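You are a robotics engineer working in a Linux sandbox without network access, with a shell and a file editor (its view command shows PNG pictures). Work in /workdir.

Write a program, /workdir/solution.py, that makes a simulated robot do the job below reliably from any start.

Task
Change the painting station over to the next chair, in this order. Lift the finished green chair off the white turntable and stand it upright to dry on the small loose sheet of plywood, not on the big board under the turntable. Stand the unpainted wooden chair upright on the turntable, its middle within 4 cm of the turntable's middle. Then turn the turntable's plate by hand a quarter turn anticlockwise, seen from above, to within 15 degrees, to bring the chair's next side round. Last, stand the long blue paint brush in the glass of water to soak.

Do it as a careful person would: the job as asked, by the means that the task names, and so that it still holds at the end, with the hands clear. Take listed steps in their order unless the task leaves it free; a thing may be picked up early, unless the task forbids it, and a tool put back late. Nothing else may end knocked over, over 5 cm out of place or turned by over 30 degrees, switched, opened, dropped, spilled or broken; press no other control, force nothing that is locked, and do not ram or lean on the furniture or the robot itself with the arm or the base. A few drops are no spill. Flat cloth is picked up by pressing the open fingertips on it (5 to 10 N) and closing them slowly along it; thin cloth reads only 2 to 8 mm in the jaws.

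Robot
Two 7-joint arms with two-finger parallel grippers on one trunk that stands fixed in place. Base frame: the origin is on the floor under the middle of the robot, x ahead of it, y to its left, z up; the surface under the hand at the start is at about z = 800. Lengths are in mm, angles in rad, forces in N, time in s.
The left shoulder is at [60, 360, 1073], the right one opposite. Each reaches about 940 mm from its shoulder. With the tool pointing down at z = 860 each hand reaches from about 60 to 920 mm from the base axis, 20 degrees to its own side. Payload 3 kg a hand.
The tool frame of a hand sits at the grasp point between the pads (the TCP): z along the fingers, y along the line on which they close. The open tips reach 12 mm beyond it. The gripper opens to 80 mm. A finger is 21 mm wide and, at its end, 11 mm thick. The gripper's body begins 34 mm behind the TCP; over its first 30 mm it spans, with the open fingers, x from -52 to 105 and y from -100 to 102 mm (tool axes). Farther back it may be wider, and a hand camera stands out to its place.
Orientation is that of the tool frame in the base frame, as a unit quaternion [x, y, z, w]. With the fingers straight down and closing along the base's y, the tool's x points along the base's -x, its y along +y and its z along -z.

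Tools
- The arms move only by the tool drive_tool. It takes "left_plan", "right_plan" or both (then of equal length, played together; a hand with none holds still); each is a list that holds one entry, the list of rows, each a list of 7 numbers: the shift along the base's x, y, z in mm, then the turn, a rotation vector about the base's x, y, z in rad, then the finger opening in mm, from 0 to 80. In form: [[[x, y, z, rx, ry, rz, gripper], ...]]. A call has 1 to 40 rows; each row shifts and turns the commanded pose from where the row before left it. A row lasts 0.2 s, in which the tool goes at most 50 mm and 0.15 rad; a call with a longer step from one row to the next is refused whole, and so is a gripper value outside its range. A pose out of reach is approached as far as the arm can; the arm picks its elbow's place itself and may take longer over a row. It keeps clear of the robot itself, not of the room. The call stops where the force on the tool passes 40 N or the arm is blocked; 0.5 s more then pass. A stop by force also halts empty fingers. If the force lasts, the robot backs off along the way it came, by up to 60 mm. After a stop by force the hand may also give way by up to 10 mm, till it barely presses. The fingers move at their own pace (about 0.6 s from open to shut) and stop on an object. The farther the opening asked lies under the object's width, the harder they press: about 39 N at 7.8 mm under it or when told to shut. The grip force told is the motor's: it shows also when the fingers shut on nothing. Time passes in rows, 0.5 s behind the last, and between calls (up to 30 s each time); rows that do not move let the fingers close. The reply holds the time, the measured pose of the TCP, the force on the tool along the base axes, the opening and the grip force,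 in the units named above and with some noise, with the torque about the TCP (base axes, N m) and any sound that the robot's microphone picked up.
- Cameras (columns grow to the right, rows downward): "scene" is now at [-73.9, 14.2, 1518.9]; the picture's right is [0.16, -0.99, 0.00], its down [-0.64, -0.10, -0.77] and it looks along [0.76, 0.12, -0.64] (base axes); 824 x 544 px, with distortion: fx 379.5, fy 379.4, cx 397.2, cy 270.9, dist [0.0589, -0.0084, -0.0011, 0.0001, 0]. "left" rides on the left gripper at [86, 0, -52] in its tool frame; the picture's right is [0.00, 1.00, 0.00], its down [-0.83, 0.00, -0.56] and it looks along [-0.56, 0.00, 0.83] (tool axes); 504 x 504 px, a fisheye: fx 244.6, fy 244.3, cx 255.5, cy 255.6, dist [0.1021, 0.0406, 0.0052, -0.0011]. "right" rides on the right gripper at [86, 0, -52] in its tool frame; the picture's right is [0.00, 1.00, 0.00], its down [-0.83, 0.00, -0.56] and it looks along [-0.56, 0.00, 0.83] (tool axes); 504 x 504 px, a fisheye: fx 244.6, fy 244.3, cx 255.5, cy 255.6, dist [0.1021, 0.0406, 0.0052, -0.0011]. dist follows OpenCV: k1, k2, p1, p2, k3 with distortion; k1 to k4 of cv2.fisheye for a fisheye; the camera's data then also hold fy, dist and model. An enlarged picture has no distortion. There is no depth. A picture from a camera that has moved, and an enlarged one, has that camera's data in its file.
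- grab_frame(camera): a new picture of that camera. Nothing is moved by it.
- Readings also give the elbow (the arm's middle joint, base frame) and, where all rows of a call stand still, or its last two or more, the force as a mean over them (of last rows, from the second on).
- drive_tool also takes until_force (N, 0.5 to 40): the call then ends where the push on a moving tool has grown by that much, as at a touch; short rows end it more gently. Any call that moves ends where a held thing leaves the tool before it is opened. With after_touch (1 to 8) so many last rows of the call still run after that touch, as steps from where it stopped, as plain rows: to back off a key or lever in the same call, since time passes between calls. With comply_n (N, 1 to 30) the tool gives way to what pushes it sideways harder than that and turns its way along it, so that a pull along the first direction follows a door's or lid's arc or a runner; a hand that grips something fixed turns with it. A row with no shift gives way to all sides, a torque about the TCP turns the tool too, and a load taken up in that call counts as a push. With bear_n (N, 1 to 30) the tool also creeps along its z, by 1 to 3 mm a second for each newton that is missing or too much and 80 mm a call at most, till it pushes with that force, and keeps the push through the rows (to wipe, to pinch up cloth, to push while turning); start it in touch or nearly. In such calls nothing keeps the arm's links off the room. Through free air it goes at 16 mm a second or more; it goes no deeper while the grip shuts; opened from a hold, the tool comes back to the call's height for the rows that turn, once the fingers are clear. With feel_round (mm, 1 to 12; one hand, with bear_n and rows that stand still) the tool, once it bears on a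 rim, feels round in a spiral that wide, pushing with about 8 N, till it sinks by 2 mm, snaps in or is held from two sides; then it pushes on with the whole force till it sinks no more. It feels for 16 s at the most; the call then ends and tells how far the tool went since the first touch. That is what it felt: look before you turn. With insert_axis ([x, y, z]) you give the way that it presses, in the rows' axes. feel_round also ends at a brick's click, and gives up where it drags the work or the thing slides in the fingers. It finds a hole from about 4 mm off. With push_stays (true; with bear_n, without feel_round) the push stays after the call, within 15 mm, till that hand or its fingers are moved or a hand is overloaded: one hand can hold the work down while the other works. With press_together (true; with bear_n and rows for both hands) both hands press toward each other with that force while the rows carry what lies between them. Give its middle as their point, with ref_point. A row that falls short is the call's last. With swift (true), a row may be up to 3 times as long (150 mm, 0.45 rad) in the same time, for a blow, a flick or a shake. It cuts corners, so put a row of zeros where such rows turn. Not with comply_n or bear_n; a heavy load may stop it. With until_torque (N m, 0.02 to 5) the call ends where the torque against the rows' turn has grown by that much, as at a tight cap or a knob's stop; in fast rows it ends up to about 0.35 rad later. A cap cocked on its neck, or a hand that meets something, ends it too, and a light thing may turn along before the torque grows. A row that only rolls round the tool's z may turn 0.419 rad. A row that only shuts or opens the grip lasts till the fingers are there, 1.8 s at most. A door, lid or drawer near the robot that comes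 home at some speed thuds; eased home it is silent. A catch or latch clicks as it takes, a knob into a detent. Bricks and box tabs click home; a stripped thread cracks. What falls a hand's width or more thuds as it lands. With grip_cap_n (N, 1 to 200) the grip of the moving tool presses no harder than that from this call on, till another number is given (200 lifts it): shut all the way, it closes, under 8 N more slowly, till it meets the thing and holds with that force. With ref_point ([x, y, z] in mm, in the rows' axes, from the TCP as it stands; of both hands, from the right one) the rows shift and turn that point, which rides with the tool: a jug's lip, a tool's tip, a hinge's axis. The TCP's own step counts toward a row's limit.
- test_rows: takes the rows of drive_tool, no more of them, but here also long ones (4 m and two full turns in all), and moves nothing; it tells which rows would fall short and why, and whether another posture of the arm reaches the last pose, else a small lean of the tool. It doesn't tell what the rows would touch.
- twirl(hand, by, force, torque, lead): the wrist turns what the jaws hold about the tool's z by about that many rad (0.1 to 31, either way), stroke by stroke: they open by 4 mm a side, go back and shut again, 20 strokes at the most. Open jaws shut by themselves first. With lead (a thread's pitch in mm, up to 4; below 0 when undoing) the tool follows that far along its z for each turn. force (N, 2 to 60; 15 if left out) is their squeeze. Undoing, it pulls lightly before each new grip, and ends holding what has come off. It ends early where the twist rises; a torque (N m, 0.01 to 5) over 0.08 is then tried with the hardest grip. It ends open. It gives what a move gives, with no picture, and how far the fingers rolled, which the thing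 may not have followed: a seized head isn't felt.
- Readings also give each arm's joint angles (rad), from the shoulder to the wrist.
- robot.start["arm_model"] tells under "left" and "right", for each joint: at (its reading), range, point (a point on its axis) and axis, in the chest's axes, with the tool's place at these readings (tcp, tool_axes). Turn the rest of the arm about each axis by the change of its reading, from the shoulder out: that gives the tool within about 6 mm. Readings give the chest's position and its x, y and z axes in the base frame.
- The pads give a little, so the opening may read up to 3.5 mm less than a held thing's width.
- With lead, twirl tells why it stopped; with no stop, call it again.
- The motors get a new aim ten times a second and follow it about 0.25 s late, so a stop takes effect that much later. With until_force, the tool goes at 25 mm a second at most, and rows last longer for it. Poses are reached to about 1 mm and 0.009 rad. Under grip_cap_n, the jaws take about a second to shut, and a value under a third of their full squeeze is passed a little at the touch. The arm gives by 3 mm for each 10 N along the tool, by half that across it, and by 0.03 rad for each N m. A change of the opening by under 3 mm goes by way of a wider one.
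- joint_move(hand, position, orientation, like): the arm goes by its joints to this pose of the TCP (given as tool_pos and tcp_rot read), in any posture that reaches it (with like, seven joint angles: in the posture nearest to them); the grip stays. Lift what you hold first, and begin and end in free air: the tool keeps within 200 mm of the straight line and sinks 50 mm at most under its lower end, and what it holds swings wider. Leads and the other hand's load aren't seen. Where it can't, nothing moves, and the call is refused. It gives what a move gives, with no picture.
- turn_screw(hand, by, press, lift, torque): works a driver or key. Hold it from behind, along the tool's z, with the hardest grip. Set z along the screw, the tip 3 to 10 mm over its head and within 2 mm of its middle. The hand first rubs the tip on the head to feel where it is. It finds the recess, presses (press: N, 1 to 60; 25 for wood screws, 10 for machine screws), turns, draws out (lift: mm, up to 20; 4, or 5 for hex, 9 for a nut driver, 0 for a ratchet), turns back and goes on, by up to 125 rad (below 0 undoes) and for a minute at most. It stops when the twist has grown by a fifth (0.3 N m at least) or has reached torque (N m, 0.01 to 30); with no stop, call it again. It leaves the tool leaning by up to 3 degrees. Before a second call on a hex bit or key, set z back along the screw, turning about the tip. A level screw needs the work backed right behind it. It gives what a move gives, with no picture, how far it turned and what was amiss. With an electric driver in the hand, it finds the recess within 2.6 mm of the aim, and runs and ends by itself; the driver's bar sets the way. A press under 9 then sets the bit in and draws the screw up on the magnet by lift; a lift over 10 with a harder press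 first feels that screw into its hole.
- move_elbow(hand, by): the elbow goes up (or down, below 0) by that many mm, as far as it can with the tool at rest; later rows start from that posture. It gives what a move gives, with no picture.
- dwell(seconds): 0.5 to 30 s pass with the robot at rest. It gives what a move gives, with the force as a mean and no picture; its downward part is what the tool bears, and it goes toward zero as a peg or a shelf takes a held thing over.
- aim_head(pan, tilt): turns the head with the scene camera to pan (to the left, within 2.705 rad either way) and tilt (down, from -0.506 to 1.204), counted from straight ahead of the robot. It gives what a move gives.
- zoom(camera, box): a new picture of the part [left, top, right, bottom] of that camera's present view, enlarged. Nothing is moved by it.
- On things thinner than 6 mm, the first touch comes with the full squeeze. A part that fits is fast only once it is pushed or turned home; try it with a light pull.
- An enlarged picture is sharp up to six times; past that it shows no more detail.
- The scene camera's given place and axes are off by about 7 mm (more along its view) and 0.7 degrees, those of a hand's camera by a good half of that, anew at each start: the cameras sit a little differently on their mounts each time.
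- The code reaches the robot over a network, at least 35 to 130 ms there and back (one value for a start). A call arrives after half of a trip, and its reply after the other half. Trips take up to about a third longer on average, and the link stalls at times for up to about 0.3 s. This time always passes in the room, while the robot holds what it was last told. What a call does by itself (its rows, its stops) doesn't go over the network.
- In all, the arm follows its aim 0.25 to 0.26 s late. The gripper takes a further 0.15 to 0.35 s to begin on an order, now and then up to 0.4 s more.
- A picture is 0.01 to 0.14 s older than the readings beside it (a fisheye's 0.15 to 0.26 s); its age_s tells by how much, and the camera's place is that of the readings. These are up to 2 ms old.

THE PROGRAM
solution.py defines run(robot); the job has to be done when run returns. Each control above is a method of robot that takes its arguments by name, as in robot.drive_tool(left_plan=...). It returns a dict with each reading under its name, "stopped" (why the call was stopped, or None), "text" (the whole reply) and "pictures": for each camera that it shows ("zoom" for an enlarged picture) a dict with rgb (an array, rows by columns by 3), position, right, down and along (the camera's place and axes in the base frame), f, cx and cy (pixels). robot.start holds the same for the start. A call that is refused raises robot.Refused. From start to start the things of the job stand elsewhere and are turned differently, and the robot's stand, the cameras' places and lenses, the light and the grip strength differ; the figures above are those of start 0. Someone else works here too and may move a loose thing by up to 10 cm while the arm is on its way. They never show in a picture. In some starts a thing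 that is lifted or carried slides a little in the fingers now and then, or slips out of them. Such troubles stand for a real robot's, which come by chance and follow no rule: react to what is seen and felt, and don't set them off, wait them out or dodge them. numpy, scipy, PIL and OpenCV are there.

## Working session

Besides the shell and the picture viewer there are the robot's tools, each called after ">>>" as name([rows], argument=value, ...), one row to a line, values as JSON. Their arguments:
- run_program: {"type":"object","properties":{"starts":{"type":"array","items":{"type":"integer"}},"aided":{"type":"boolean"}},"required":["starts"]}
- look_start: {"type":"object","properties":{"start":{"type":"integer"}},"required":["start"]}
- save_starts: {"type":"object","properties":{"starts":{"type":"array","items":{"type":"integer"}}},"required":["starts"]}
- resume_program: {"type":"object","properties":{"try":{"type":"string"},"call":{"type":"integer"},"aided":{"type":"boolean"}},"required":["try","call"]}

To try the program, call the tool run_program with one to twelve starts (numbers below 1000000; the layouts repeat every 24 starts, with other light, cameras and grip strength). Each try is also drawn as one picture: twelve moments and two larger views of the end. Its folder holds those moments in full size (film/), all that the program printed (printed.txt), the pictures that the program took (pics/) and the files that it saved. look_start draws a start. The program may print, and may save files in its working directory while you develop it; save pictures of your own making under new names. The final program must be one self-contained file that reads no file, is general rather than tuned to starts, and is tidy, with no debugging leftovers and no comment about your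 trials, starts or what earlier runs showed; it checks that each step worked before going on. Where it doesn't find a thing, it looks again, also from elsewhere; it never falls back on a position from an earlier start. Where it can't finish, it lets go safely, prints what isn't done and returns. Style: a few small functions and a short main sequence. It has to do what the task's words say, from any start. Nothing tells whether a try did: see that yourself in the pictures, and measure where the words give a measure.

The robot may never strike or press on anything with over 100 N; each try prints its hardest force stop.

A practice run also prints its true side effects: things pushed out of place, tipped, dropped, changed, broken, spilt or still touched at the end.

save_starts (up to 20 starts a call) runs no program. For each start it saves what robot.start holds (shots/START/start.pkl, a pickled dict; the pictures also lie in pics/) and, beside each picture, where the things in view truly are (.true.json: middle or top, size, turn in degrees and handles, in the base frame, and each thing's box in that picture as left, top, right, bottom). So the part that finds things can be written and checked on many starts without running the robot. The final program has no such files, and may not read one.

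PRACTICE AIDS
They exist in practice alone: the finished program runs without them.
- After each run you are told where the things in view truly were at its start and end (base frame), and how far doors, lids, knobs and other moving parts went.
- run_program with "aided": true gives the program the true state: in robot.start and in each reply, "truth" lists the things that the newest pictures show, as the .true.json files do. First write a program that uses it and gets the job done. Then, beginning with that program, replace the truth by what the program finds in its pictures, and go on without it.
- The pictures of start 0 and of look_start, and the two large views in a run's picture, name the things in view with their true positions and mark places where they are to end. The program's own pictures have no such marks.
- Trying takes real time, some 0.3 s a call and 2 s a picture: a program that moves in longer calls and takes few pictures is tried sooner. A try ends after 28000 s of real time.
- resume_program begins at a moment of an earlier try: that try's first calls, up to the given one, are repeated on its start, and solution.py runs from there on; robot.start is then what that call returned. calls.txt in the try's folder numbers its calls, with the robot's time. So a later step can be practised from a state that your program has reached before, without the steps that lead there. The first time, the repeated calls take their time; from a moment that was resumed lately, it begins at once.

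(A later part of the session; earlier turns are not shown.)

>>> run_program(starts=[120,121,122,123,124,126,129,130,133,134,135,143])

```text
start 120: the program ran to its end; ended at 266 s after 101 calls; force stops 0; side effects: none; picture: runs/013_start120/film.png
truly, at the start (base frame, mm): finished model chair middle [951.0, -306.0, 965.0], turned 132.0 degrees; plywood sheet middle [440.0, 307.0, 804.0], turned -136.0 degrees; small wooden chair middle [696.0, -368.0, 885.0], turned 50.0 degrees; turntable top [974.0, -341.0, 880.0], turned -180.0 degrees; turntable plate middle [974.0, -341.0, 872.0], turned to 0.0 degrees (shut 0.0, open 90.0); blue art brush middle [390.0, -77.0, 805.0], turned 100.0 degrees; rinsing glass middle [544.0, -203.0, 846.0], turned -10.0 degrees; lid of the green paint middle [620.0, 295.0, 845.0], turned 180.0 degrees; pot of green paint middle [620.0, 295.0, 823.0], turned 180.0 degrees; lid of the blue paint middle [700.0, 295.0, 845.0], turned 180.0 degrees
truly, at the end (base frame, mm): finished model chair middle [437.0, 316.0, 894.0], turned -150.0 degrees; plywood sheet middle [440.0, 307.0, 804.0], turned -136.0 degrees; small wooden chair middle [967.0, -361.0, 965.0], turned 154.0 degrees; turntable top [974.0, -341.0, 880.0], turned -89.0 degrees; turntable plate middle [974.0, -341.0, 872.0], turned to 90.5 degrees (shut 0.0, open 90.0); blue art brush middle [540.0, -240.0, 902.0], turned 81.0 degrees; rinsing glass middle [544.0, -203.0, 846.0], turned -10.0 degrees; lid of the green paint middle [620.0, 295.0, 845.0], turned 180.0 degrees; teach arm upper link middle [913.0, 108.0, 927.0], turned to -0.0 degrees (shut 0.0, open 60.0); teach arm fore link middle [904.0, 83.0, 890.0], turned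 to 0.0 degrees (shut 0.0, open 100.0); pot of green paint middle [620.0, 295.0, 823.0], turned 180.0 degrees; red wrist wire middle [890.0, 94.0, 848.0]
truly, parts that move: turntable plate turns from 0 (shut) to 90 (open) degrees: 0 at the start, -0.1 to 90.7 on the way, 90.5 at the end; teach arm upper link turns from 0 (shut) to 60 (open) degrees: -0 at the start, -0 to -0 on the way, -0 at the end; teach arm fore link turns from 0 (shut) to 100 (open) degrees: 0 at the start, 0 to 0 on the way, 0 at the end; teach arm hand turns from 0 (shut) to 110 (open) degrees: 0 at the start, 0 to 0 on the way, 0 at the end; teach arm swivel turns from 0 (shut) to -45 (open) degrees: -0 at the start, -0 to -0 on the way, -0 at the end; turntable knob turns from -135 (shut) to 135 (open) degrees: -0 at the start, -0 to -0 on the way, -0 at the end; yellow play button slides from 0 (shut) to 1 (open) mm: -0 at the start, -0 to -0 on the way, -0 at the end
Done: stand the green chair on the plywood sheet
Done: stand the wooden chair on the turntable
Done: turn the plate a quarter turn
Done: stand the brush in the glass

start 121: the program ran to its end; ended at 348 s after 135 calls; force stops 0; side effects: none; picture: runs/013_start121/film.png
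truly, at the start (base frame, mm): finished model chair middle [950.0, -290.0, 965.0], turned -37.0 degrees; plywood sheet middle [334.0, 207.0, 804.0], turned -107.0 degrees; small wooden chair middle [574.0, -473.0, 885.0], turned -31.0 degrees; turntable top [924.0, -341.0, 880.0], turned -180.0 degrees; turntable plate middle [924.0, -341.0, 872.0], turned to 0.0 degrees (shut 0.0, open 90.0); blue art brush middle [326.0, -258.0, 805.0], turned 13.0 degrees; rinsing glass middle [302.0, -147.0, 846.0], turned -19.0 degrees; lid of the green paint middle [570.0, 295.0, 845.0], turned 180.0 degrees; teach arm upper link middle [863.0, 108.0, 927.0], turned to -0.0 degrees (shut 0.0, open 60.0); teach arm fore link middle [854.0, 83.0, 890.0], turned to 0.0 degrees (shut 0.0, open 100.0); lid of the blue paint middle [650.0, 295.0, 845.0], turned 180.0 degrees; pot of green paint middle [570.0, 295.0, 823.0], turned 180.0 degrees; pot of blue paint middle [650.0, 295.0, 823.0], turned 180.0 degrees; teach arm hand middle [849.0, 99.0, 838.0], turned to 0.0 degrees (shut 0.0, open 110.0); lid of the red paint middle [730.0, 295.0, 845.0], turned 180.0 degrees; teach arm swivel middle [887.0, 133.0, 884.0], turned to -0.0 degrees (shut 0.0, open -45.0)
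truly, at the end (base frame, mm): finished model chair middle [340.0, 199.0, 894.0], turned 43.0 degrees; plywood sheet middle [334.0, 207.0, 804.0], turned -107.0 degrees; small wooden chair middle [926.0, -341.0, 965.0], turned 132.0 degrees; turntable top [924.0, -341.0, 880.0], turned -94.0 degrees; turntable plate middle [924.0, -341.0, 872.0], turned to 85.7 degrees (shut 0.0, open 90.0); blue art brush middle [282.0, -179.0, 901.0], turned 58.0 degrees; rinsing glass middle [302.0, -147.0, 846.0], turned -19.0 degrees; lid of the green paint middle [570.0, 295.0, 845.0], turned 180.0 degrees
truly, parts that move: turntable plate turns from 0 (shut) to 90 (open) degrees: 0 at the start, -0.1 to 85.8 on the way, 85.7 at the end; teach arm upper link turns from 0 (shut) to 60 (open) degrees: -0 at the start, -0 to -0 on the way, -0 at the end; teach arm fore link turns from 0 (shut) to 100 (open) degrees: 0 at the start, 0 to 0 on the way, 0 at the end; teach arm hand turns from 0 (shut) to 110 (open) degrees: 0 at the start, 0 to 0 on the way, 0 at the end; teach arm swivel turns from 0 (shut) to -45 (open) degrees: -0 at the start, -0 to -0 on the way, -0 at the end; turntable knob turns from -135 (shut) to 135 (open) degrees: -0 at the start, -0 to -0 on the way, -0 at the end; yellow play button slides from 0 (shut) to 1 (open) mm: -0 at the start, -0 to -0 on the way, -0 at the end
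Done: stand the green chair on the plywood sheet
Done: stand the wooden chair on the turntable
Done: turn the plate a quarter turn
Done: stand the brush in the glass

start 122: the program ran to its end; ended at 647 s after 285 calls; force stops 0; side effects: none; picture: runs/013_start122/film.png
truly, at the start (base frame, mm): finished model chair middle [963.0, -377.0, 965.0], turned -54.0 degrees; plywood sheet middle [378.0, 128.0, 804.0], turned 115.0 degrees; small wooden chair middle [693.0, -425.0, 885.0], turned 73.0 degrees; turntable top [924.0, -391.0, 880.0], turned -180.0 degrees; turntable plate middle [924.0, -391.0, 872.0], turned to 0.0 degrees (shut 0.0, open 90.0); blue art brush middle [334.0, -444.0, 805.0], turned -10.0 degrees; rinsing glass middle [293.0, -330.0, 846.0], turned 142.0 degrees
truly, at the end (base frame, mm): finished model chair middle [378.0, 121.0, 894.0], turned -5.0 degrees; plywood sheet middle [378.0, 128.0, 804.0], turned 115.0 degrees; small wooden chair middle [920.0, -389.0, 965.0], turned -76.0 degrees; turntable top [924.0, -391.0, 880.0], turned -91.0 degrees; turntable plate middle [924.0, -391.0, 872.0], turned to 89.4 degrees (shut 0.0, open 90.0); blue art brush middle [549.0, -211.0, 805.0], turned 135.0 degrees; rinsing glass middle [293.0, -330.0, 846.0], turned 142.0 degrees; red elbow wire middle [857.0, 48.0, 947.0]
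truly, parts that move: turntable plate turns from 0 (shut) to 90 (open) degrees: 0 at the start, 0 to 89.4 on the way, 89.4 at the end; teach arm upper link turns from 0 (shut) to 60 (open) degrees: -0 at the start, -0 to -0 on the way, -0 at the end; teach arm fore link turns from 0 (shut) to 100 (open) degrees: 0 at the start, 0 to 0 on the way, 0 at the end; teach arm hand turns from 0 (shut) to 110 (open) degrees: 0 at the start, 0 to 0 on the way, 0 at the end; teach arm swivel turns from 0 (shut) to -45 (open) degrees: -0 at the start, -0 to -0 on the way, -0 at the end; turntable knob turns from -135 (shut) to 135 (open) degrees: -0 at the start, -0 to -0 on the way, -0 at the end; yellow play button slides from 0 (shut) to 1 (open) mm: -0 at the start, -0 to -0 on the way, -0 at the end; power switch turns from 0 (shut) to 28 (open) degrees: 0 at the start, 0 to 0 on the way, 0 at the end
Done: stand the green chair on the plywood sheet
Done: stand the wooden chair on the turntable
Done: turn the plate a quarter turn
Trying again: the jaws closed to 0 mm, not on the brush
Trying again: the jaws closed to 0 mm, not on the brush
Trying again: the jaws closed to 0 mm, not on the brush
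Trying again: the jaws closed to 0 mm, not on the brush
Trying again: the jaws closed to 0 mm, not on the brush
Trying again: the jaws closed to 0 mm, not on the brush
Trying again: the jaws closed to 0 mm, not on the brush
Trying again: the jaws closed to 0 mm, not on the brush
Trying again: the jaws closed to 0 mm, not on the brush
Trying again: the jaws closed to 0 mm, not on the brush
Trying again: the jaws closed to 0 mm, not on the brush
Gave up: the brush could not be put in its place. Not done: stand the brush in the glass

start 123: the program ran to its end; ended at 395 s after 152 calls; force stops 0; side effects: none; picture: runs/013_start123/film.png
truly, at the start (base frame, mm): finished model chair middle [944.0, -265.0, 965.0], turned -18.0 degrees; plywood sheet middle [434.0, 94.0, 804.0], turned -22.0 degrees; small wooden chair middle [625.0, -431.0, 885.0], turned -112.0 degrees; turntable top [974.0, -341.0, 880.0], turned -180.0 degrees; turntable plate middle [974.0, -341.0, 872.0], turned to 0.0 degrees (shut 0.0, open 90.0); blue art brush middle [340.0, -281.0, 805.0], turned -55.0 degrees; rinsing glass middle [422.0, -104.0, 846.0], turned -120.0 degrees; lid of the green paint middle [620.0, 295.0, 845.0], turned 180.0 degrees; lid of the blue paint middle [700.0, 295.0, 845.0], turned 180.0 degrees; teach arm upper link middle [913.0, 108.0, 927.0], turned to -0.0 degrees (shut 0.0, open 60.0); pot of green paint middle [620.0, 295.0, 823.0], turned 180.0 degrees; teach arm fore link middle [904.0, 83.0, 890.0], turned to 0.0 degrees (shut 0.0, open 100.0); pot of blue paint middle [700.0, 295.0, 823.0], turned 180.0 degrees; lid of the red paint middle [780.0, 295.0, 845.0], turned 180.0 degrees; teach arm hand middle [899.0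, 99.0, 838.0], turned to 0.0 degrees (shut 0.0, open 110.0)
truly, at the end (base frame, mm): finished model chair middle [430.0, 98.0, 894.0], turned -112.0 degrees; plywood sheet middle [434.0, 94.0, 804.0], turned -23.0 degrees; small wooden chair middle [974.0, -339.0, 965.0], turned 35.0 degrees; turntable top [974.0, -341.0, 880.0], turned -88.0 degrees; turntable plate middle [974.0, -341.0, 872.0], turned to 92.0 degrees (shut 0.0, open 90.0); blue art brush middle [404.0, -71.0, 901.0], turned -60.0 degrees; rinsing glass middle [422.0, -104.0, 846.0], turned -120.0 degrees
truly, parts that move: turntable plate turns from 0 (shut) to 90 (open) degrees: 0 at the start, 0 to 92 on the way, 92 at the end; teach arm upper link turns from 0 (shut) to 60 (open) degrees: -0 at the start, -0 to -0 on the way, -0 at the end; teach arm fore link turns from 0 (shut) to 100 (open) degrees: 0 at the start, 0 to 0 on the way, 0 at the end; teach arm hand turns from 0 (shut) to 110 (open) degrees: 0 at the start, 0 to 0 on the way, 0 at the end; teach arm swivel turns from 0 (shut) to -45 (open) degrees: -0 at the start, -0 to -0 on the way, -0 at the end; turntable knob turns from -135 (shut) to 135 (open) degrees: -0 at the start, -0 to -0 on the way, -0 at the end; yellow play button slides from 0 (shut) to 1 (open) mm: -0 at the start, -0 to -0 on the way, -0 at the end
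Trying again: the hand was stopped: stopped in row 11 (right hand): the held thing left the tool; the commanded pose is now the measured one
Done: stand the green chair on the plywood sheet
Done: stand the wooden chair on the turntable
Done: turn the plate a quarter turn
Trying again: the brush is not where it was
Done: stand the brush in the glass

start 124: the program ran to its end; ended at 343 s after 137 calls; force stops 0; side effects: none; picture: runs/013_start124/film.png
truly, at the start (base frame, mm): finished model chair middle [939.0, -349.0, 965.0], turned -129.0 degrees; plywood sheet middle [451.0, 142.0, 804.0], turned -97.0 degrees; small wooden chair middle [772.0, -488.0, 885.0], turned -123.0 degrees; turntable top [974.0, -391.0, 880.0], turned -180.0 degrees; turntable plate middle [974.0, -391.0, 872.0], turned to 0.0 degrees (shut 0.0, open 90.0); blue art brush middle [527.0, -222.0, 805.0], turned 129.0 degrees; rinsing glass middle [332.0, -44.0, 846.0], turned 160.0 degrees; lid of the green paint middle [620.0, 245.0, 845.0], turned 180.0 degrees
truly, at the end (base frame, mm): finished model chair middle [448.0, 148.0, 894.0], turned -142.0 degrees; plywood sheet middle [451.0, 142.0, 804.0], turned -97.0 degrees; small wooden chair middle [972.0, -392.0, 965.0], turned 49.0 degrees; turntable top [974.0, -391.0, 880.0], turned -91.0 degrees; turntable plate middle [974.0, -391.0, 872.0], turned to 88.9 degrees (shut 0.0, open 90.0); blue art brush middle [298.0, -58.0, 902.0], turned 22.0 degrees; rinsing glass middle [332.0, -44.0, 846.0], turned 161.0 degrees; lid of the green paint middle [620.0, 245.0, 845.0], turned 180.0 degrees
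truly, parts that move: turntable plate turns from 0 (shut) to 90 (open) degrees: 0 at the start, 0 to 89 on the way, 88.9 at the end; teach arm upper link turns from 0 (shut) to 60 (open) degrees: -0 at the start, -0 to -0 on the way, -0 at the end; teach arm fore link turns from 0 (shut) to 100 (open) degrees: 0 at the start, 0 to 0 on the way, 0 at the end; teach arm hand turns from 0 (shut) to 110 (open) degrees: 0 at the start, 0 to 0 on the way, 0 at the end; teach arm swivel turns from 0 (shut) to -45 (open) degrees: -0 at the start, -0 to -0 on the way, -0 at the end; turntable knob turns from -135 (shut) to 135 (open) degrees: -0 at the start, -0 to -0 on the way, -0 at the end
Trying again: the hand was stopped: stopped in row 18 (right hand): the held thing left the tool; the commanded pose is now the measured one
Done: stand the green chair on the plywood sheet
Done: stand the wooden chair on the turntable
Done: turn the plate a quarter turn
Done: stand the brush in the glass

start 126: the program ran to its end; ended at 313 s after 113 calls; force stops 0; side effects: none; picture: runs/013_start126/film.png
truly, at the start (base frame, mm): finished model chair middle [999.0, -313.0, 965.0], turned -126.0 degrees; plywood sheet middle [325.0, 188.0, 804.0], turned -80.0 degrees; small wooden chair middle [673.0, -392.0, 885.0], turned -16.0 degrees; turntable top [923.0, -341.0, 880.0], turned 180.0 degrees; turntable plate middle [923.0, -341.0, 872.0], turned to 0.0 degrees (shut 0.0, open 90.0); blue art brush middle [313.0, -172.0, 805.0], turned -149.0 degrees; rinsing glass middle [463.0, -321.0, 846.0], turned -118.0 degrees; teach arm upper link middle [863.0, 108.0, 927.0], turned to -0.0 degrees (shut 0.0, open 60.0); teach arm fore link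 middle [854.0, 82.0, 890.0], turned to 0.0 degrees (shut 0.0, open 100.0); lid of the green paint middle [570.0, 295.0, 845.0], turned 180.0 degrees; lid of the blue paint middle [650.0, 295.0, 845.0], turned 180.0 degrees; pot of green paint middle [570.0, 295.0, 823.0], turned 180.0 degrees
truly, at the end (base frame, mm): finished model chair middle [323.0, 159.0, 894.0], turned -64.0 degrees; plywood sheet middle [325.0, 188.0, 804.0], turned -80.0 degrees; small wooden chair middle [927.0, -342.0, 965.0], turned 129.0 degrees; turntable top [923.0, -341.0, 880.0], turned -93.0 degrees; turntable plate middle [923.0, -341.0, 872.0], turned to 86.6 degrees (shut 0.0, open 90.0); blue art brush middle [426.0, -324.0, 901.0], turned 1.0 degrees; rinsing glass middle [463.0, -321.0, 846.0], turned -118.0 degrees
truly, parts that move: turntable plate turns from 0 (shut) to 90 (open) degrees: 0 at the start, -0.5 to 86.6 on the way, 86.6 at the end; teach arm upper link turns from 0 (shut) to 60 (open) degrees: -0 at the start, -0 to -0 on the way, -0 at the end; teach arm fore link turns from 0 (shut) to 100 (open) degrees: 0 at the start, 0 to 0 on the way, 0 at the end; teach arm hand turns from 0 (shut) to 110 (open) degrees: 0 at the start, 0 to 0 on the way, 0 at the end; teach arm swivel turns from 0 (shut) to -45 (open) degrees: -0 at the start, -0 to -0 on the way, -0 at the end; turntable knob turns from -135 (shut) to 135 (open) degrees: -0 at the start, -0 to -0 on the way, -0 at the end; yellow play button slides from 0 (shut) to 1 (open) mm: -0 at the start, -0 to -0 on the way, -0 at the end
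Done: stand the green chair on the plywood sheet
Done: stand the wooden chair on the turntable
Done: turn the plate a quarter turn
Done: stand the brush in the glass

start 129: the program ran to its end; ended at 296 s after 115 calls; force stops 0; side effects: none; picture: runs/013_start129/film.png
truly, at the start (base frame, mm): finished model chair middle [813.0, -338.0, 965.0], turned 93.0 degrees; plywood sheet middle [359.0, 195.0, 804.0], turned 170.0 degrees; small wooden chair middle [551.0, -443.0, 885.0], turned -120.0 degrees; turntable top [874.0, -341.0, 880.0], turned -180.0 degrees; turntable plate middle [874.0, -341.0, 872.0], turned to 0.0 degrees (shut 0.0, open 90.0); blue art brush middle [390.0, -191.0, 805.0], turned -94.0 degrees; rinsing glass middle [235.0, -76.0, 846.0], turned 8.0 degrees; teach arm upper link middle [813.0, 108.0, 927.0], turned to -0.0 degrees (shut 0.0, open 60.0); lid of the green paint middle [520.0, 295.0, 845.0], turned 180.0 degrees; teach arm fore link middle [804.0, 83.0, 890.0], turned to 0.0 degrees (shut 0.0, open 100.0); lid of the blue paint middle [600.0, 295.0, 845.0], turned 180.0 degrees; pot of green paint middle [520.0, 295.0, 823.0], turned 180.0 degrees; pot of blue paint middle [600.0, 295.0, 823.0], turned 180.0 degrees; teach arm hand middle [799.0, 99.0, 838.0], turned to 0.0 degrees (shut 0.0, open 110.0); lid of the red paint middle [680.0, 295.0, 845.0], turned 180.0 degrees; teach arm swivel middle [837.0, 133.0, 884.0], turned to -0.0 degrees (shut 0.0, open -45.0)
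truly, at the end (base frame, mm): finished model chair middle [362.0, 201.0, 894.0], turned 158.0 degrees; plywood sheet middle [359.0, 195.0, 804.0], turned 170.0 degrees; small wooden chair middle [874.0, -339.0, 965.0], turned 9.0 degrees; turntable top [874.0, -341.0, 880.0], turned -94.0 degrees; turntable plate middle [874.0, -341.0, 872.0], turned to 86.4 degrees (shut 0.0, open 90.0); blue art brush middle [201.0, -91.0, 902.0], turned 18.0 degrees; rinsing glass middle [235.0, -76.0, 846.0], turned 8.0 degrees
truly, parts that move: turntable plate turns from 0 (shut) to 90 (open) degrees: 0 at the start, -0.7 to 86.4 on the way, 86.4 at the end; teach arm upper link turns from 0 (shut) to 60 (open) degrees: -0 at the start, -0 to -0 on the way, -0 at the end; teach arm fore link turns from 0 (shut) to 100 (open) degrees: 0 at the start, 0 to 0 on the way, 0 at the end; teach arm hand turns from 0 (shut) to 110 (open) degrees: 0 at the start, 0 to 0 on the way, 0 at the end; teach arm swivel turns from 0 (shut) to -45 (open) degrees: -0 at the start, -0 to -0 on the way, -0 at the end; turntable knob turns from -135 (shut) to 135 (open) degrees: -0 at the start, -0 to -0 on the way, -0 at the end; yellow play button slides from 0 (shut) to 1 (open) mm: -0 at the start, -0 to -0 on the way, -0 at the end; power switch turns from 0 (shut) to 28 (open) degrees: 0 at the start, 0 to 0 on the way, 0 at the end
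Done: stand the green chair on the plywood sheet
Done: stand the wooden chair on the turntable
Done: turn the plate a quarter turn
Done: stand the brush in the glass

start 130: the program ran to its end; ended at 360 s after 145 calls; force stops 0; side effects: none; picture: runs/013_start130/film.png
truly, at the start (base frame, mm): plywood sheet middle [540.0, -460.0, 804.0], turned -141.0 degrees; small wooden chair middle [297.0, -944.0, 885.0], turned 49.0 degrees; turntable plate middle [518.0, -1071.0, 872.0], turned to 0.0 degrees (shut 0.0, open 90.0); blue art brush middle [135.0, -671.0, 805.0], turned 108.0 degrees; rinsing glass middle [320.0, -634.0, 846.0], turned -164.0 degrees
truly, at the end (base frame, mm): finished model chair middle [535.0, -456.0, 894.0], turned -126.0 degrees; plywood sheet middle [540.0, -460.0, 804.0], turned -141.0 degrees; blue art brush middle [60.0, -723.0, 805.0], turned 132.0 degrees; rinsing glass middle [320.0, -634.0, 846.0], turned -164.0 degrees
truly, parts that move: turntable plate turns from 0 (shut) to 90 (open) degrees: 0 at the start, 0 to 88.6 on the way, 88.4 at the end; teach arm upper link turns from 0 (shut) to 60 (open) degrees: -0 at the start, -0 to -0 on the way, -0 at the end; teach arm fore link turns from 0 (shut) to 100 (open) degrees: 0 at the start, 0 to 0 on the way, 0 at the end; teach arm hand turns from 0 (shut) to 110 (open) degrees: 0 at the start, 0 to 0 on the way, 0 at the end; teach arm swivel turns from 0 (shut) to -45 (open) degrees: -0 at the start, -0 to -0 on the way, -0 at the end; turntable knob turns from -135 (shut) to 135 (open) degrees: -0 at the start, -0 to -0 on the way, -0 at the end; yellow play button slides from 0 (shut) to 1 (open) mm: -0 at the start, -0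 to -0 on the way, -0 at the end; power switch turns from 0 (shut) to 28 (open) degrees: 0 at the start, 0 to 0 on the way, 0 at the end
Done: stand the green chair on the plywood sheet
Done: stand the wooden chair on the turntable
Done: turn the plate a quarter turn
Trying again: the jaws closed to 0 mm, not on the brush
Trying again: there is no way to take the brush
Trying again: there is no way to take the brush
Trying again: there is no way to take the brush
Trying again: there is no way to take the brush
Trying again: there is no way to take the brush
Trying again: there is no way to take the brush
Trying again: there is no way to take the brush
Trying again: there is no way to take the brush
Trying again: there is no way to take the brush
Trying again: there is no way to take the brush
Trying again: there is no way to take the brush
Gave up: the brush could not be put in its place. Not done: stand the brush in the glass

start 133: the program ran to its end; ended at 483 s after 181 calls; force stops 0; side effects: none; picture: runs/013_start133/film.png
truly, at the start (base frame, mm): finished model chair middle [977.0, -339.0, 965.0], turned 122.0 degrees; plywood sheet middle [350.0, 224.0, 804.0], turned -176.0 degrees; small wooden chair middle [619.0, -460.0, 885.0], turned 148.0 degrees; turntable top [924.0, -391.0, 880.0], turned -180.0 degrees; turntable plate middle [924.0, -391.0, 872.0], turned to 0.0 degrees (shut 0.0, open 90.0); blue art brush middle [334.0, -461.0, 805.0], turned 6.0 degrees; rinsing glass middle [501.0, -282.0, 846.0], turned 85.0 degrees; lid of the green paint middle [570.0, 245.0, 845.0], turned 180.0 degrees
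truly, at the end (base frame, mm): finished model chair middle [357.0, 226.0, 894.0], turned 139.0 degrees; plywood sheet middle [350.0, 224.0, 804.0], turned -176.0 degrees; small wooden chair middle [919.0, -390.0, 965.0], turned -80.0 degrees; turntable top [924.0, -391.0, 880.0], turned -94.0 degrees; turntable plate middle [924.0, -391.0, 872.0], turned to 86.3 degrees (shut 0.0, open 90.0); blue art brush middle [482.0, -314.0, 901.0], turned 60.0 degrees; rinsing glass middle [501.0, -282.0, 846.0], turned 85.0 degrees; teach arm fore link middle [854.0, 33.0, 890.0], turned to 0.0 degrees (shut 0.0, open 100.0); teach arm upper link middle [863.0, 58.0, 927.0], turned to -0.0 degrees (shut 0.0, open 60.0); teach arm hand middle [849.0, 49.0, 838.0], turned to 0.0 degrees (shut 0.0, open 110.0); teach arm swivel middle [887.0, 83.0, 884.0], turned to -0.0 degrees (shut 0.0, open -45.0)
truly, parts that move: turntable plate turns from 0 (shut) to 90 (open) degrees: 0 at the start, 0 to 86.3 on the way, 86.3 at the end; teach arm upper link turns from 0 (shut) to 60 (open) degrees: -0 at the start, -0 to -0 on the way, -0 at the end; teach arm fore link turns from 0 (shut) to 100 (open) degrees: 0 at the start, 0 to 0 on the way, 0 at the end; teach arm hand turns from 0 (shut) to 110 (open) degrees: 0 at the start, 0 to 0 on the way, 0 at the end; teach arm swivel turns from 0 (shut) to -45 (open) degrees: -0 at the start, -0 to -0 on the way, -0 at the end; turntable knob turns from -135 (shut) to 135 (open) degrees: -0 at the start, -0 to -0 on the way, -0 at the end; power switch turns from 0 (shut) to 28 (open) degrees: 0 at the start, 0 to 0 on the way, 0 at the end; yellow play button slides from 0 (shut) to 1 (open) mm: -0 at the start, -0 to -0 on the way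, -0 at the end
Trying again: the hand was stopped: stopped in row 29 (right hand): the held thing left the tool; the commanded pose is now the measured one
Done: stand the green chair on the plywood sheet
Done: stand the wooden chair on the turntable
Done: turn the plate a quarter turn
Trying again: the hand was stopped: stopped in row 21 (right hand): the held thing left the tool; the commanded pose is now the measured one
Done: stand the brush in the glass

start 134: the program ran to its end; ended at 355 s after 141 calls; force stops 0; side effects: none; picture: runs/013_start134/film.png
truly, at the start (base frame, mm): finished model chair middle [861.0, -255.0, 965.0], turned -170.0 degrees; plywood sheet middle [450.0, 110.0, 804.0], turned 172.0 degrees; small wooden chair middle [623.0, -354.0, 885.0], turned 137.0 degrees; turntable top [874.0, -341.0, 880.0], turned -180.0 degrees; turntable plate middle [874.0, -341.0, 872.0], turned to 0.0 degrees (shut 0.0, open 90.0); blue art brush middle [416.0, -65.0, 805.0], turned -2.0 degrees; rinsing glass middle [224.0, -164.0, 846.0], turned -1.0 degrees; teach arm upper link middle [813.0, 108.0, 927.0], turned to -0.0 degrees (shut 0.0, open 60.0); teach arm fore link middle [804.0, 83.0, 890.0], turned to 0.0 degrees (shut 0.0, open 100.0); teach arm swivel middle [837.0, 133.0, 884.0], turned to -0.0 degrees (shut 0.0, open -45.0); teach arm hand middle [799.0, 99.0, 838.0], turned to 0.0 degrees (shut 0.0, open 110.0)
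truly, at the end (base frame, mm): finished model chair middle [447.0, 116.0, 894.0], turned -142.0 degrees; plywood sheet middle [450.0, 110.0, 804.0], turned 172.0 degrees; small wooden chair middle [872.0, -341.0, 965.0], turned -61.0 degrees; turntable top [874.0, -341.0, 880.0], turned -92.0 degrees; turntable plate middle [874.0, -341.0, 872.0], turned to 88.4 degrees (shut 0.0, open 90.0); blue art brush middle [189.0, -177.0, 901.0], turned 23.0 degrees; rinsing glass middle [224.0, -164.0, 846.0], turned -1.0 degrees
truly, parts that move: turntable plate turns from 0 (shut) to 90 (open) degrees: 0 at the start, 0 to 88.5 on the way, 88.4 at the end; teach arm upper link turns from 0 (shut) to 60 (open) degrees: -0 at the start, -0 to -0 on the way, -0 at the end; teach arm fore link turns from 0 (shut) to 100 (open) degrees: 0 at the start, 0 to 0 on the way, 0 at the end; teach arm swivel turns from 0 (shut) to -45 (open) degrees: -0 at the start, -0 to -0 on the way, -0 at the end; teach arm hand turns from 0 (shut) to 110 (open) degrees: 0 at the start, 0 to 0 on the way, 0 at the end; turntable knob turns from -135 (shut) to 135 (open) degrees: -0 at the start, -0 to -0 on the way, -0 at the end
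Done: stand the green chair on the plywood sheet
Done: stand the wooden chair on the turntable
Done: turn the plate a quarter turn
Done: stand the brush in the glass

start 135: the program ran to its end; ended at 299 s after 127 calls; force stops 0; side effects: none; picture: runs/013_start135/film.png
truly, at the start (base frame, mm): finished model chair middle [927.0, -389.0, 965.0], turned -174.0 degrees; plywood sheet middle [494.0, 111.0, 804.0], turned 125.0 degrees; small wooden chair middle [677.0, -415.0, 885.0], turned -156.0 degrees; turntable top [924.0, -341.0, 880.0], turned -180.0 degrees; turntable plate middle [924.0, -341.0, 872.0], turned to 0.0 degrees (shut 0.0, open 90.0); blue art brush middle [406.0, -404.0, 805.0], turned 10.0 degrees; rinsing glass middle [310.0, -244.0, 846.0], turned -93.0 degrees; lid of the green paint middle [570.0, 295.0, 845.0], turned 180.0 degrees; teach arm upper link middle [863.0, 108.0, 927.0], turned to -0.0 degrees (shut 0.0, open 60.0); lid of the blue paint middle [650.0, 295.0, 845.0], turned 180.0 degrees; teach arm fore link middle [854.0, 83.0, 890.0], turned to 0.0 degrees (shut 0.0, open 100.0); pot of green paint middle [570.0, 295.0, 823.0], turned 180.0 degrees; pot of blue paint middle [650.0, 295.0, 823.0], turned 180.0 degrees; lid of the red paint middle [730.0, 295.0, 845.0], turned 180.0 degrees; teach arm hand middle [849.0, 99.0, 838.0], turned to 0.0 degrees (shut 0.0, open 110.0); teach arm swivel middle [887.0, 133.0, 884.0], turned to -0.0 degrees (shut 0.0, open -45.0)
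truly, at the end (base frame, mm): finished model chair middle [489.0, 113.0, 894.0], turned -115.0 degrees; plywood sheet middle [494.0, 111.0, 804.0], turned 125.0 degrees; small wooden chair middle [922.0, -341.0, 965.0], turned 31.0 degrees; turntable top [924.0, -341.0, 880.0], turned -89.0 degrees; turntable plate middle [924.0, -341.0, 872.0], turned to 90.8 degrees (shut 0.0, open 90.0); blue art brush middle [411.0, -470.0, 804.0], turned -3.0 degrees; rinsing glass middle [310.0, -244.0, 846.0], turned -93.0 degrees
truly, parts that move: turntable plate turns from 0 (shut) to 90 (open) degrees: 0 at the start, -0.2 to 90.9 on the way, 90.8 at the end; teach arm upper link turns from 0 (shut) to 60 (open) degrees: -0 at the start, -0 to -0 on the way, -0 at the end; teach arm fore link turns from 0 (shut) to 100 (open) degrees: 0 at the start, 0 to 0 on the way, 0 at the end; teach arm hand turns from 0 (shut) to 110 (open) degrees: 0 at the start, 0 to 0 on the way, 0 at the end; teach arm swivel turns from 0 (shut) to -45 (open) degrees: -0 at the start, -0 to -0 on the way, -0 at the end; turntable knob turns from -135 (shut) to 135 (open) degrees: -0 at the start, -0 to -0 on the way, -0 at the end; yellow play button slides from 0 (shut) to 1 (open) mm: -0 at the start, -0 to -0 on the way, -0 at the end
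Done: stand the green chair on the plywood sheet
Done: stand the wooden chair on the turntable
Done: turn the plate a quarter turn
Trying again: the jaws closed to 0 mm, not on the brush
Trying again: there is no way to take the brush
Trying again: there is no way to take the brush
Trying again: there is no way to take the brush
Trying again: there is no way to take the brush
Trying again: there is no way to take the brush
Trying again: there is no way to take the brush
Trying again: there is no way to take the brush
Trying again: there is no way to take the brush
Trying again: there is no way to take the brush
Trying again: there is no way to take the brush
Trying again: there is no way to take the brush
Gave up: the brush could not be put in its place. Not done: stand the brush in the glass

start 143: the program ran to its end; ended at 366 s after 140 calls; force stops 0; side effects: none; picture: runs/013_start143/film.png
truly, at the start (base frame, mm): finished model chair middle [975.0, -415.0, 965.0], turned 49.0 degrees; plywood sheet middle [381.0, 35.0, 804.0], turned -131.0 degrees; small wooden chair middle [664.0, -503.0, 885.0], turned 3.0 degrees; turntable top [923.0, -391.0, 880.0], turned 180.0 degrees; turntable plate middle [923.0, -391.0, 872.0], turned to 0.0 degrees (shut 0.0, open 90.0); blue art brush middle [374.0, -459.0, 805.0], turned -171.0 degrees; rinsing glass middle [298.0, -259.0, 846.0], turned -33.0 degrees; teach arm upper link middle [863.0, 58.0, 927.0], turned to -0.0 degrees (shut 0.0, open 60.0); teach arm fore link middle [854.0, 32.0, 890.0], turned to 0.0 degrees (shut 0.0, open 100.0); lid of the green paint middle [570.0, 245.0, 845.0], turned 180.0 degrees; lid of the blue paint middle [650.0, 245.0, 845.0], turned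 180.0 degrees; teach arm hand middle [849.0, 48.0, 838.0], turned to 0.0 degrees (shut 0.0, open 110.0); teach arm swivel middle [887.0, 82.0, 884.0], turned to -0.0 degrees (shut 0.0, open -45.0); lid of the red paint middle [730.0, 245.0, 845.0], turned 180.0 degrees; pot of green paint middle [570.0, 245.0, 823.0], turned 180.0 degrees; pot of blue paint middle [650.0, 245.0, 823.0], turned 180.0 degrees
truly, at the end (base frame, mm): finished model chair middle [384.0, 41.0, 894.0], turned 153.0 degrees; plywood sheet middle [381.0, 35.0, 804.0], turned -131.0 degrees; small wooden chair middle [935.0, -389.0, 965.0], turned 129.0 degrees; turntable top [923.0, -391.0, 880.0], turned -93.0 degrees; turntable plate middle [923.0, -391.0, 872.0], turned to 86.7 degrees (shut 0.0, open 90.0); blue art brush middle [261.0, -254.0, 901.0], turned -8.0 degrees; rinsing glass middle [298.0, -259.0, 846.0], turned -33.0 degrees
truly, parts that move: turntable plate turns from 0 (shut) to 90 (open) degrees: 0 at the start, 0 to 86.7 on the way, 86.7 at the end; teach arm upper link turns from 0 (shut) to 60 (open) degrees: -0 at the start, -0 to -0 on the way, -0 at the end; teach arm fore link turns from 0 (shut) to 100 (open) degrees: 0 at the start, 0 to 0 on the way, 0 at the end; teach arm hand turns from 0 (shut) to 110 (open) degrees: 0 at the start, 0 to 0 on the way, 0 at the end; teach arm swivel turns from 0 (shut) to -45 (open) degrees: -0 at the start, -0 to -0 on the way, -0 at the end; turntable knob turns from -135 (shut) to 135 (open) degrees: -0 at the start, -0 to -0 on the way, -0 at the end; yellow play button slides from 0 (shut) to 1 (open) mm: -0 at the start, -0 to -0 on the way, -0 at the end
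Trying again: the hand was stopped: stopped in row 30 (right hand): the held thing left the tool; the commanded pose is now the measured one
Done: stand the green chair on the plywood sheet
Done: stand the wooden chair on the turntable
Done: turn the plate a quarter turn
Trying again: the hand was stopped: stopped in row 10 (right hand): the held thing left the tool; the commanded pose is now the measured one
Done: stand the brush in the glass
```

```bash
cd /workdir; cat dev/lg.sh; grep -n "Done: turn" runs/013_start122/log.txt runs/013_start130/log.txt runs/013_start135/log.txt; awk '/Done: turn/{f=1} f' runs/013_start122/log.txt | cut -c1-190 | head -90
```

```text
# usage: lg.sh run [from-line to-line]  : all lines
sed -n "${2:-1},${3:-9999}p" /workdir/runs/$1/log.txt | sed -E 's/ +/ /g; s/\[ /[/g; s/stopped in row/row/; s/\(right hand\)//; s/the force on the tool changed by as much.*/FORCE/; s/np.int64//; s/array//' | cut -c1-${W:-200}
runs/013_start122/log.txt:99:[ 798] SAY Done: turn the plate a quarter turn
runs/013_start130/log.txt:122:[ 962] SAY Done: turn the plate a quarter turn
runs/013_start135/log.txt:94:[ 784] SAY Done: turn the plate a quarter turn
[ 798] SAY Done: turn the plate a quarter turn
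[ 810] PLAN brush to board (np.int64(64), 6, array([53. ,  0. , 11.3]), 'z', [-0.25, 0.05, -0.97])
[ 846]   #81 joint r t 228.0 [ 580.  -448.3 1151.5] F [ 0.8  0.1 -0.1] w 79.7   
[ 859]   #82 joint r t 229.9 [ 368.5 -425.1 1144.6] F [ 0.  -0.1  0.1] w 79.7   
[ 860]   #83 joint r t 230.9 [ 398.9 -454.8 1084.7] F [ 0.5 -0.6  0.4] w 79.7   
[ 867] #85 VIEW 15 q [-0.26, -0.45, -0.0, 2.45, -0.02, 1.4, -0.07]
[ 867] track glass True 1.10 [ 291.8 -330.7  800. ] yaw 0.0 tilt 0.0
[ 867] track brush True 0.94 [ 329.9 -444.3  803.6] yaw -9.8 tilt 0.0
[ 878]   #86 drive r t 235.6 [ 400.  -458.2  882.6] F [-0.1 -0.1 -0.7] w 34.2   
[ 885] #88 VIEW 16 q [-0.26, -0.08, -0.02, 2.69, -0.04, 0.79, -0.07]
[ 886] track brush True 1.00 [ 333.6 -444.8  803.6] yaw -10.1 tilt 0.0
[ 900]   #89 drive r t 241.1 [ 385.9 -454.4  823.1] F [ 0.   0.1 -0.1] w 34.2 {'until_force': 3}  
[ 910]   #90 drive r t 245.1 [ 385.5 -454.1  814.2] F [-0.2  0.2  0.3] w 34.2 {'until_force': 2.2} stopped in row 17 (right hand): the force on the tool changed by as much as was asked; the 
[ 911]   #91 drive r t 245.8 [ 385.5 -454.1  815.4] F [-0.9 -0.2  0.5] w 34.2   
[ 917]   #92 drive r t 248.1 [ 385.4 -454.1  815.4] F [ 0.9 -0.1  0. ] w 6.6   
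[ 917] pick ok
[ 924]   #93 drive r t 250.1 [ 385.2 -453.2  875.4] F [-0.2  0.2 -0.4] w 6.6   
[ 958]   #94 drive r t 257.1 [ 514.1 -172.2  875.8] F [-0.3  0.8 -0.8] w 6.6   
[ 969] #96 VIEW 17 q [0.09, 0.17, 0.32, 2.46, -0.64, 0.5, -1.39]
[ 973]   #97 drive r t 259.2 [ 511.5 -173.   875.4] F [-0.2 -0.5 -0.3] w 6.6   
[ 983]   #98 drive r t 261.3 [ 511.4 -172.8  845.2] F [ 0.1  0.1 -0.7] w 6.6 {'until_force': 3}  
[1004]   #99 drive r t 267.1 [ 511.6 -173.   815.4] F [-0.4  0.   0.1] w 6.6 {'until_force': 2.2} stopped in row 26 (right hand): the force on the tool changed by as much as was asked; the c
[1012] #101 VIEW 18 q [0.14, 0.34, 0.23, 2.42, -0.86, 0.42, -1.21]
[1022]   #102 drive r t 270.6 [ 511.6 -172.9  815.4] F [0.  0.9 0.6] w 34.6   
[1026]   #103 drive r t 272.5 [ 499.3 -160.2  883. ] F [ 0.4 -0.7 -0.2] w 34.6   
[1033]   #104 drive r t 274.4 [ 498.9 -160.7 1085.4] F [-0.7 -0.6  0.8] w 34.6   
[1033] put ok
[1039]   #105 drive r t 277.0 [ 499.  -160.2 1085.5] F [0.8 0.2 0.8] w 79.8   
[1043]   #106 joint r t 278.8 [ 541.9 -282.3 1088.3] F [0.  0.1 0.5] w 79.8   
[1050] #108 VIEW 19 q [0.16, -0.2, -0.04, 2.26, 0.14, 1.08, -1.52]
[1050] search brush 150 0.96 [ 552.3 -211.5  803.6] yaw 134.3 tilt 0.0
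[1051] PLAN brush to glass (np.int64(0), 6, array([-37.,   0.,   9.]), 'z', [0.0, 0.0, -1.0])
[1060]   #109 joint r t 283.4 [ 578.2 -237.6 1082.2] F [-0.4  0.5 -1.3] w 79.8   
[1067] #111 VIEW 20 q [0.24, -0.05, -0.0, 2.1, 0.0, 1.1, -2.11]
[1067] track glass True 0.92 [ 295.4 -326.9  800. ] yaw 0.0 tilt 0.0
[1067] track green chair True 0.74 [382.7 126.9 894. ] yaw -7.3 tilt 0.0
[1068] track brush True 0.96 [ 552.8 -210.4  803.6] yaw 134.8 tilt 0.0
[1080]   #112 drive r t 288.2 [ 579.4 -237.2  881.4] F [-0.4 -0.2  0.2] w 33.7   
[1094] #114 VIEW 21 q [0.22, 0.26, 0.01, 2.28, -0.0, 0.6, -2.12]
[1095] track brush True 1.00 [ 550.7 -210.3  803.6] yaw 134.7 tilt 0.0
[1113]   #115 drive r t 293.6 [ 575.7 -236.7  821.5] F [-0.3 -0.6  0.3] w 33.7 {'until_force': 3}  
[1117]   #116 drive r t 294.9 [ 575.8 -236.5  821.1] F [ 0.1 -0.1  1.2] w 33.6 {'until_force': 2.2} stopped in row 4 (right hand): the force on the tool changed by as much as was asked; the 
[1121]   #117 drive r t 295.6 [ 575.7 -236.5  821.1] F [-1.  -0.4  1.1] w 33.6   
[1131]   #118 drive r t 298.0 [ 575.8 -236.5  821.1] F [-0.6 -0.5 -0.9] w 0.3   
[1138]   #119 drive r t 300.4 [ 575.8 -236.5  821.1] F [-0.1  0.8  0. ] w 33.9   
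[1145]   #120 drive r t 302.3 [ 576.3 -237.4  891.6] F [ 0.4 -1.3 -0.1] w 33.9   
[1149]   #121 drive r t 304.3 [ 574.9 -237.  1082.3] F [ 0.3 -0.3  0.1] w 33.9   
[1149] pick RAISED Failed('the jaws closed to 0 mm, not on the brush')
[1149] SAY Trying again: the jaws closed to 0 mm, not on the brush
[1157]   #122 drive r t 306.6 [ 574.8 -236.9 1082.8] F [ 0.5  0.1 -0.2] w 80.0   
[1160]   #123 joint r t 307.8 [ 583.1 -271.  1088. ] F [ 0.4 -0.4  1.2] w 80.0   
[1167] #125 VIEW 22 q [0.14, -0.03, -0.02, 2.05, 0.14, 1.18, -2.02]
[1167] search brush 150 0.97 [ 553.7 -211.4  803.6] yaw 134.7 tilt 0.0
[1168] track plywood sheet True 0.80 [381.7 134.3 800. ] yaw 114.2 tilt 0.0
[1168] track glass True 0.88 [ 295.6 -327.6  800. ] yaw 0.0 tilt 0.0
[1169] track green chair True 0.71 [383.2 125.7 894. ] yaw -7.7 tilt 0.0
[1173] PLAN brush to glass (np.int64(0), 6, array([-37.,   0.,   9.]), 'z', [0.0, 0.0, -1.0])
[1189]   #126 joint r t 316.2 [ 580.1 -237.8 1081.8] F [-0.4  0.3  0.3] w 80.0   
[1195] #128 VIEW 23 q [0.19, -0.05, 0.04, 2.1, -0.0, 1.09, -2.12]
[1196] track glass True 0.92 [ 295.5 -326.3  800. ] yaw 0.0 tilt 0.0
[1196] track green chair True 0.75 [382.1 127.8 894. ] yaw -7.6 tilt 0.0
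[1196] track brush True 0.97 [ 551.8 -208.8  803.6] yaw 134.5 tilt 0.0
[1204]   #129 drive r t 321.1 [ 578.3 -236.8  883.4] F [-0.1  1.7 -0.3] w 33.5   
[1210] #131 VIEW 24 q [0.19, 0.25, 0.04, 2.29, -0.02, 0.6, -2.1]
[1211] track brush True 0.94 [ 550.5 -209.9  803.6] yaw 134.9 tilt 0.0
[1220]   #132 drive r t 326.9 [ 576.  -236.1  820.8] F [-0.4 -0.3 -1.1] w 33.5 {'until_force': 3} stopped in row 16 (right hand): the force on the tool changed by as much as was asked; the c
[1222]   #133 drive r t 327.7 [ 576.1 -236.1  822.1] F [ 0.1  1.1 -0.2] w 33.5   
[1228]   #134 drive r t 329.8 [ 576.  -236.1  822.1] F [ 0.  -0.3 -0.4] w 0.0   
[1233]   #135 drive r t 332.0 [ 576.  -236.1  822.1] F [ 0.7 -0.5 -0.5] w 34.0   
[1238]   #136 drive r t 333.9 [ 576.1 -235.2  892. ] F [-0.1 -0.4 -0.6] w 34.0   
[1243]   #137 drive r t 336.0 [ 577.  -235.6 1081.5] F [-0.1  0.7 -0.6] w 34.0   
[1243] pick RAISED Failed('the jaws closed to 0 mm, not on the brush')
[1243] SAY Trying again: the jaws closed to 0 mm, not on the brush
[1246]   #138 drive r t 338.1 [ 577.2 -235.5 1082. ] F [ 0.5  0.  -0.9] w 80.0   
[1250]   #139 joint r t 339.3 [ 583.1 -270.2 1088.7] F [ 0.1  0.1 -0.1] w 80.0   
[1256] #141 VIEW 25 q [0.11, -0.04, 0.02, 2.06, 0.13, 1.17, -2.02]
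[1257] search brush 150 0.97 [ 554.  -211.5  803.6] yaw 134.6 tilt 0.0
[1257] track plywood sheet True 0.79 [381.9 134.3 800. ] yaw 114.1 tilt 0.0
[1257] track glass True 0.90 [ 295.4 -327.8  800. ] yaw 0.0 tilt 0.0
[1259] track green chair True 0.72 [383.2 125.9 894. ] yaw -7.7 tilt 0.0
[1264] PLAN brush to glass (np.int64(30), 6, array([-20.,   0.,   9.]), 'z', [0.0, 0.0, -1.0])
[1285]   #142 joint r t 349.4 [ 568.1 -226.1 1081.7] F [-0.4  0.3  0.1] w 80.0   
[1291] #144 VIEW 26 q [0.17, -0.07, 0.09, 2.13, 0.01, 1.09, -2.09]
[1292] track glass True 0.93 [ 295.2 -326.4  800. ] yaw 0.0 tilt 0.0
[1292] track green chair True 0.73 [382.5 126.6 894. ] yaw -7.6 tilt 0.0
[1292] track brush True 0.97 [ 551.3 -209.5  803.6] yaw 134.8 tilt 0.0
[1300]   #145 drive r t 354.3 [ 565.5 -223.1  882.6] F [ 0.8 -0.5  0.6] w 34.3   
[1305] #147 VIEW 27 q [0.22, 0.23, 0.04, 2.32, -0.02, 0.59, -2.08]
[1306] track brush True 0.96 [ 552.7 -207.8  803.6] yaw 134.1 tilt 0.0
[1312]   #148 drive r t 360.1 [ 566.1 -222.4  821.1] F [ 1.  -0.4  0.5] w 34.3 {'until_force': 3} stopped in row 16 (right hand): the force on the tool changed by as much as was asked; the c
```

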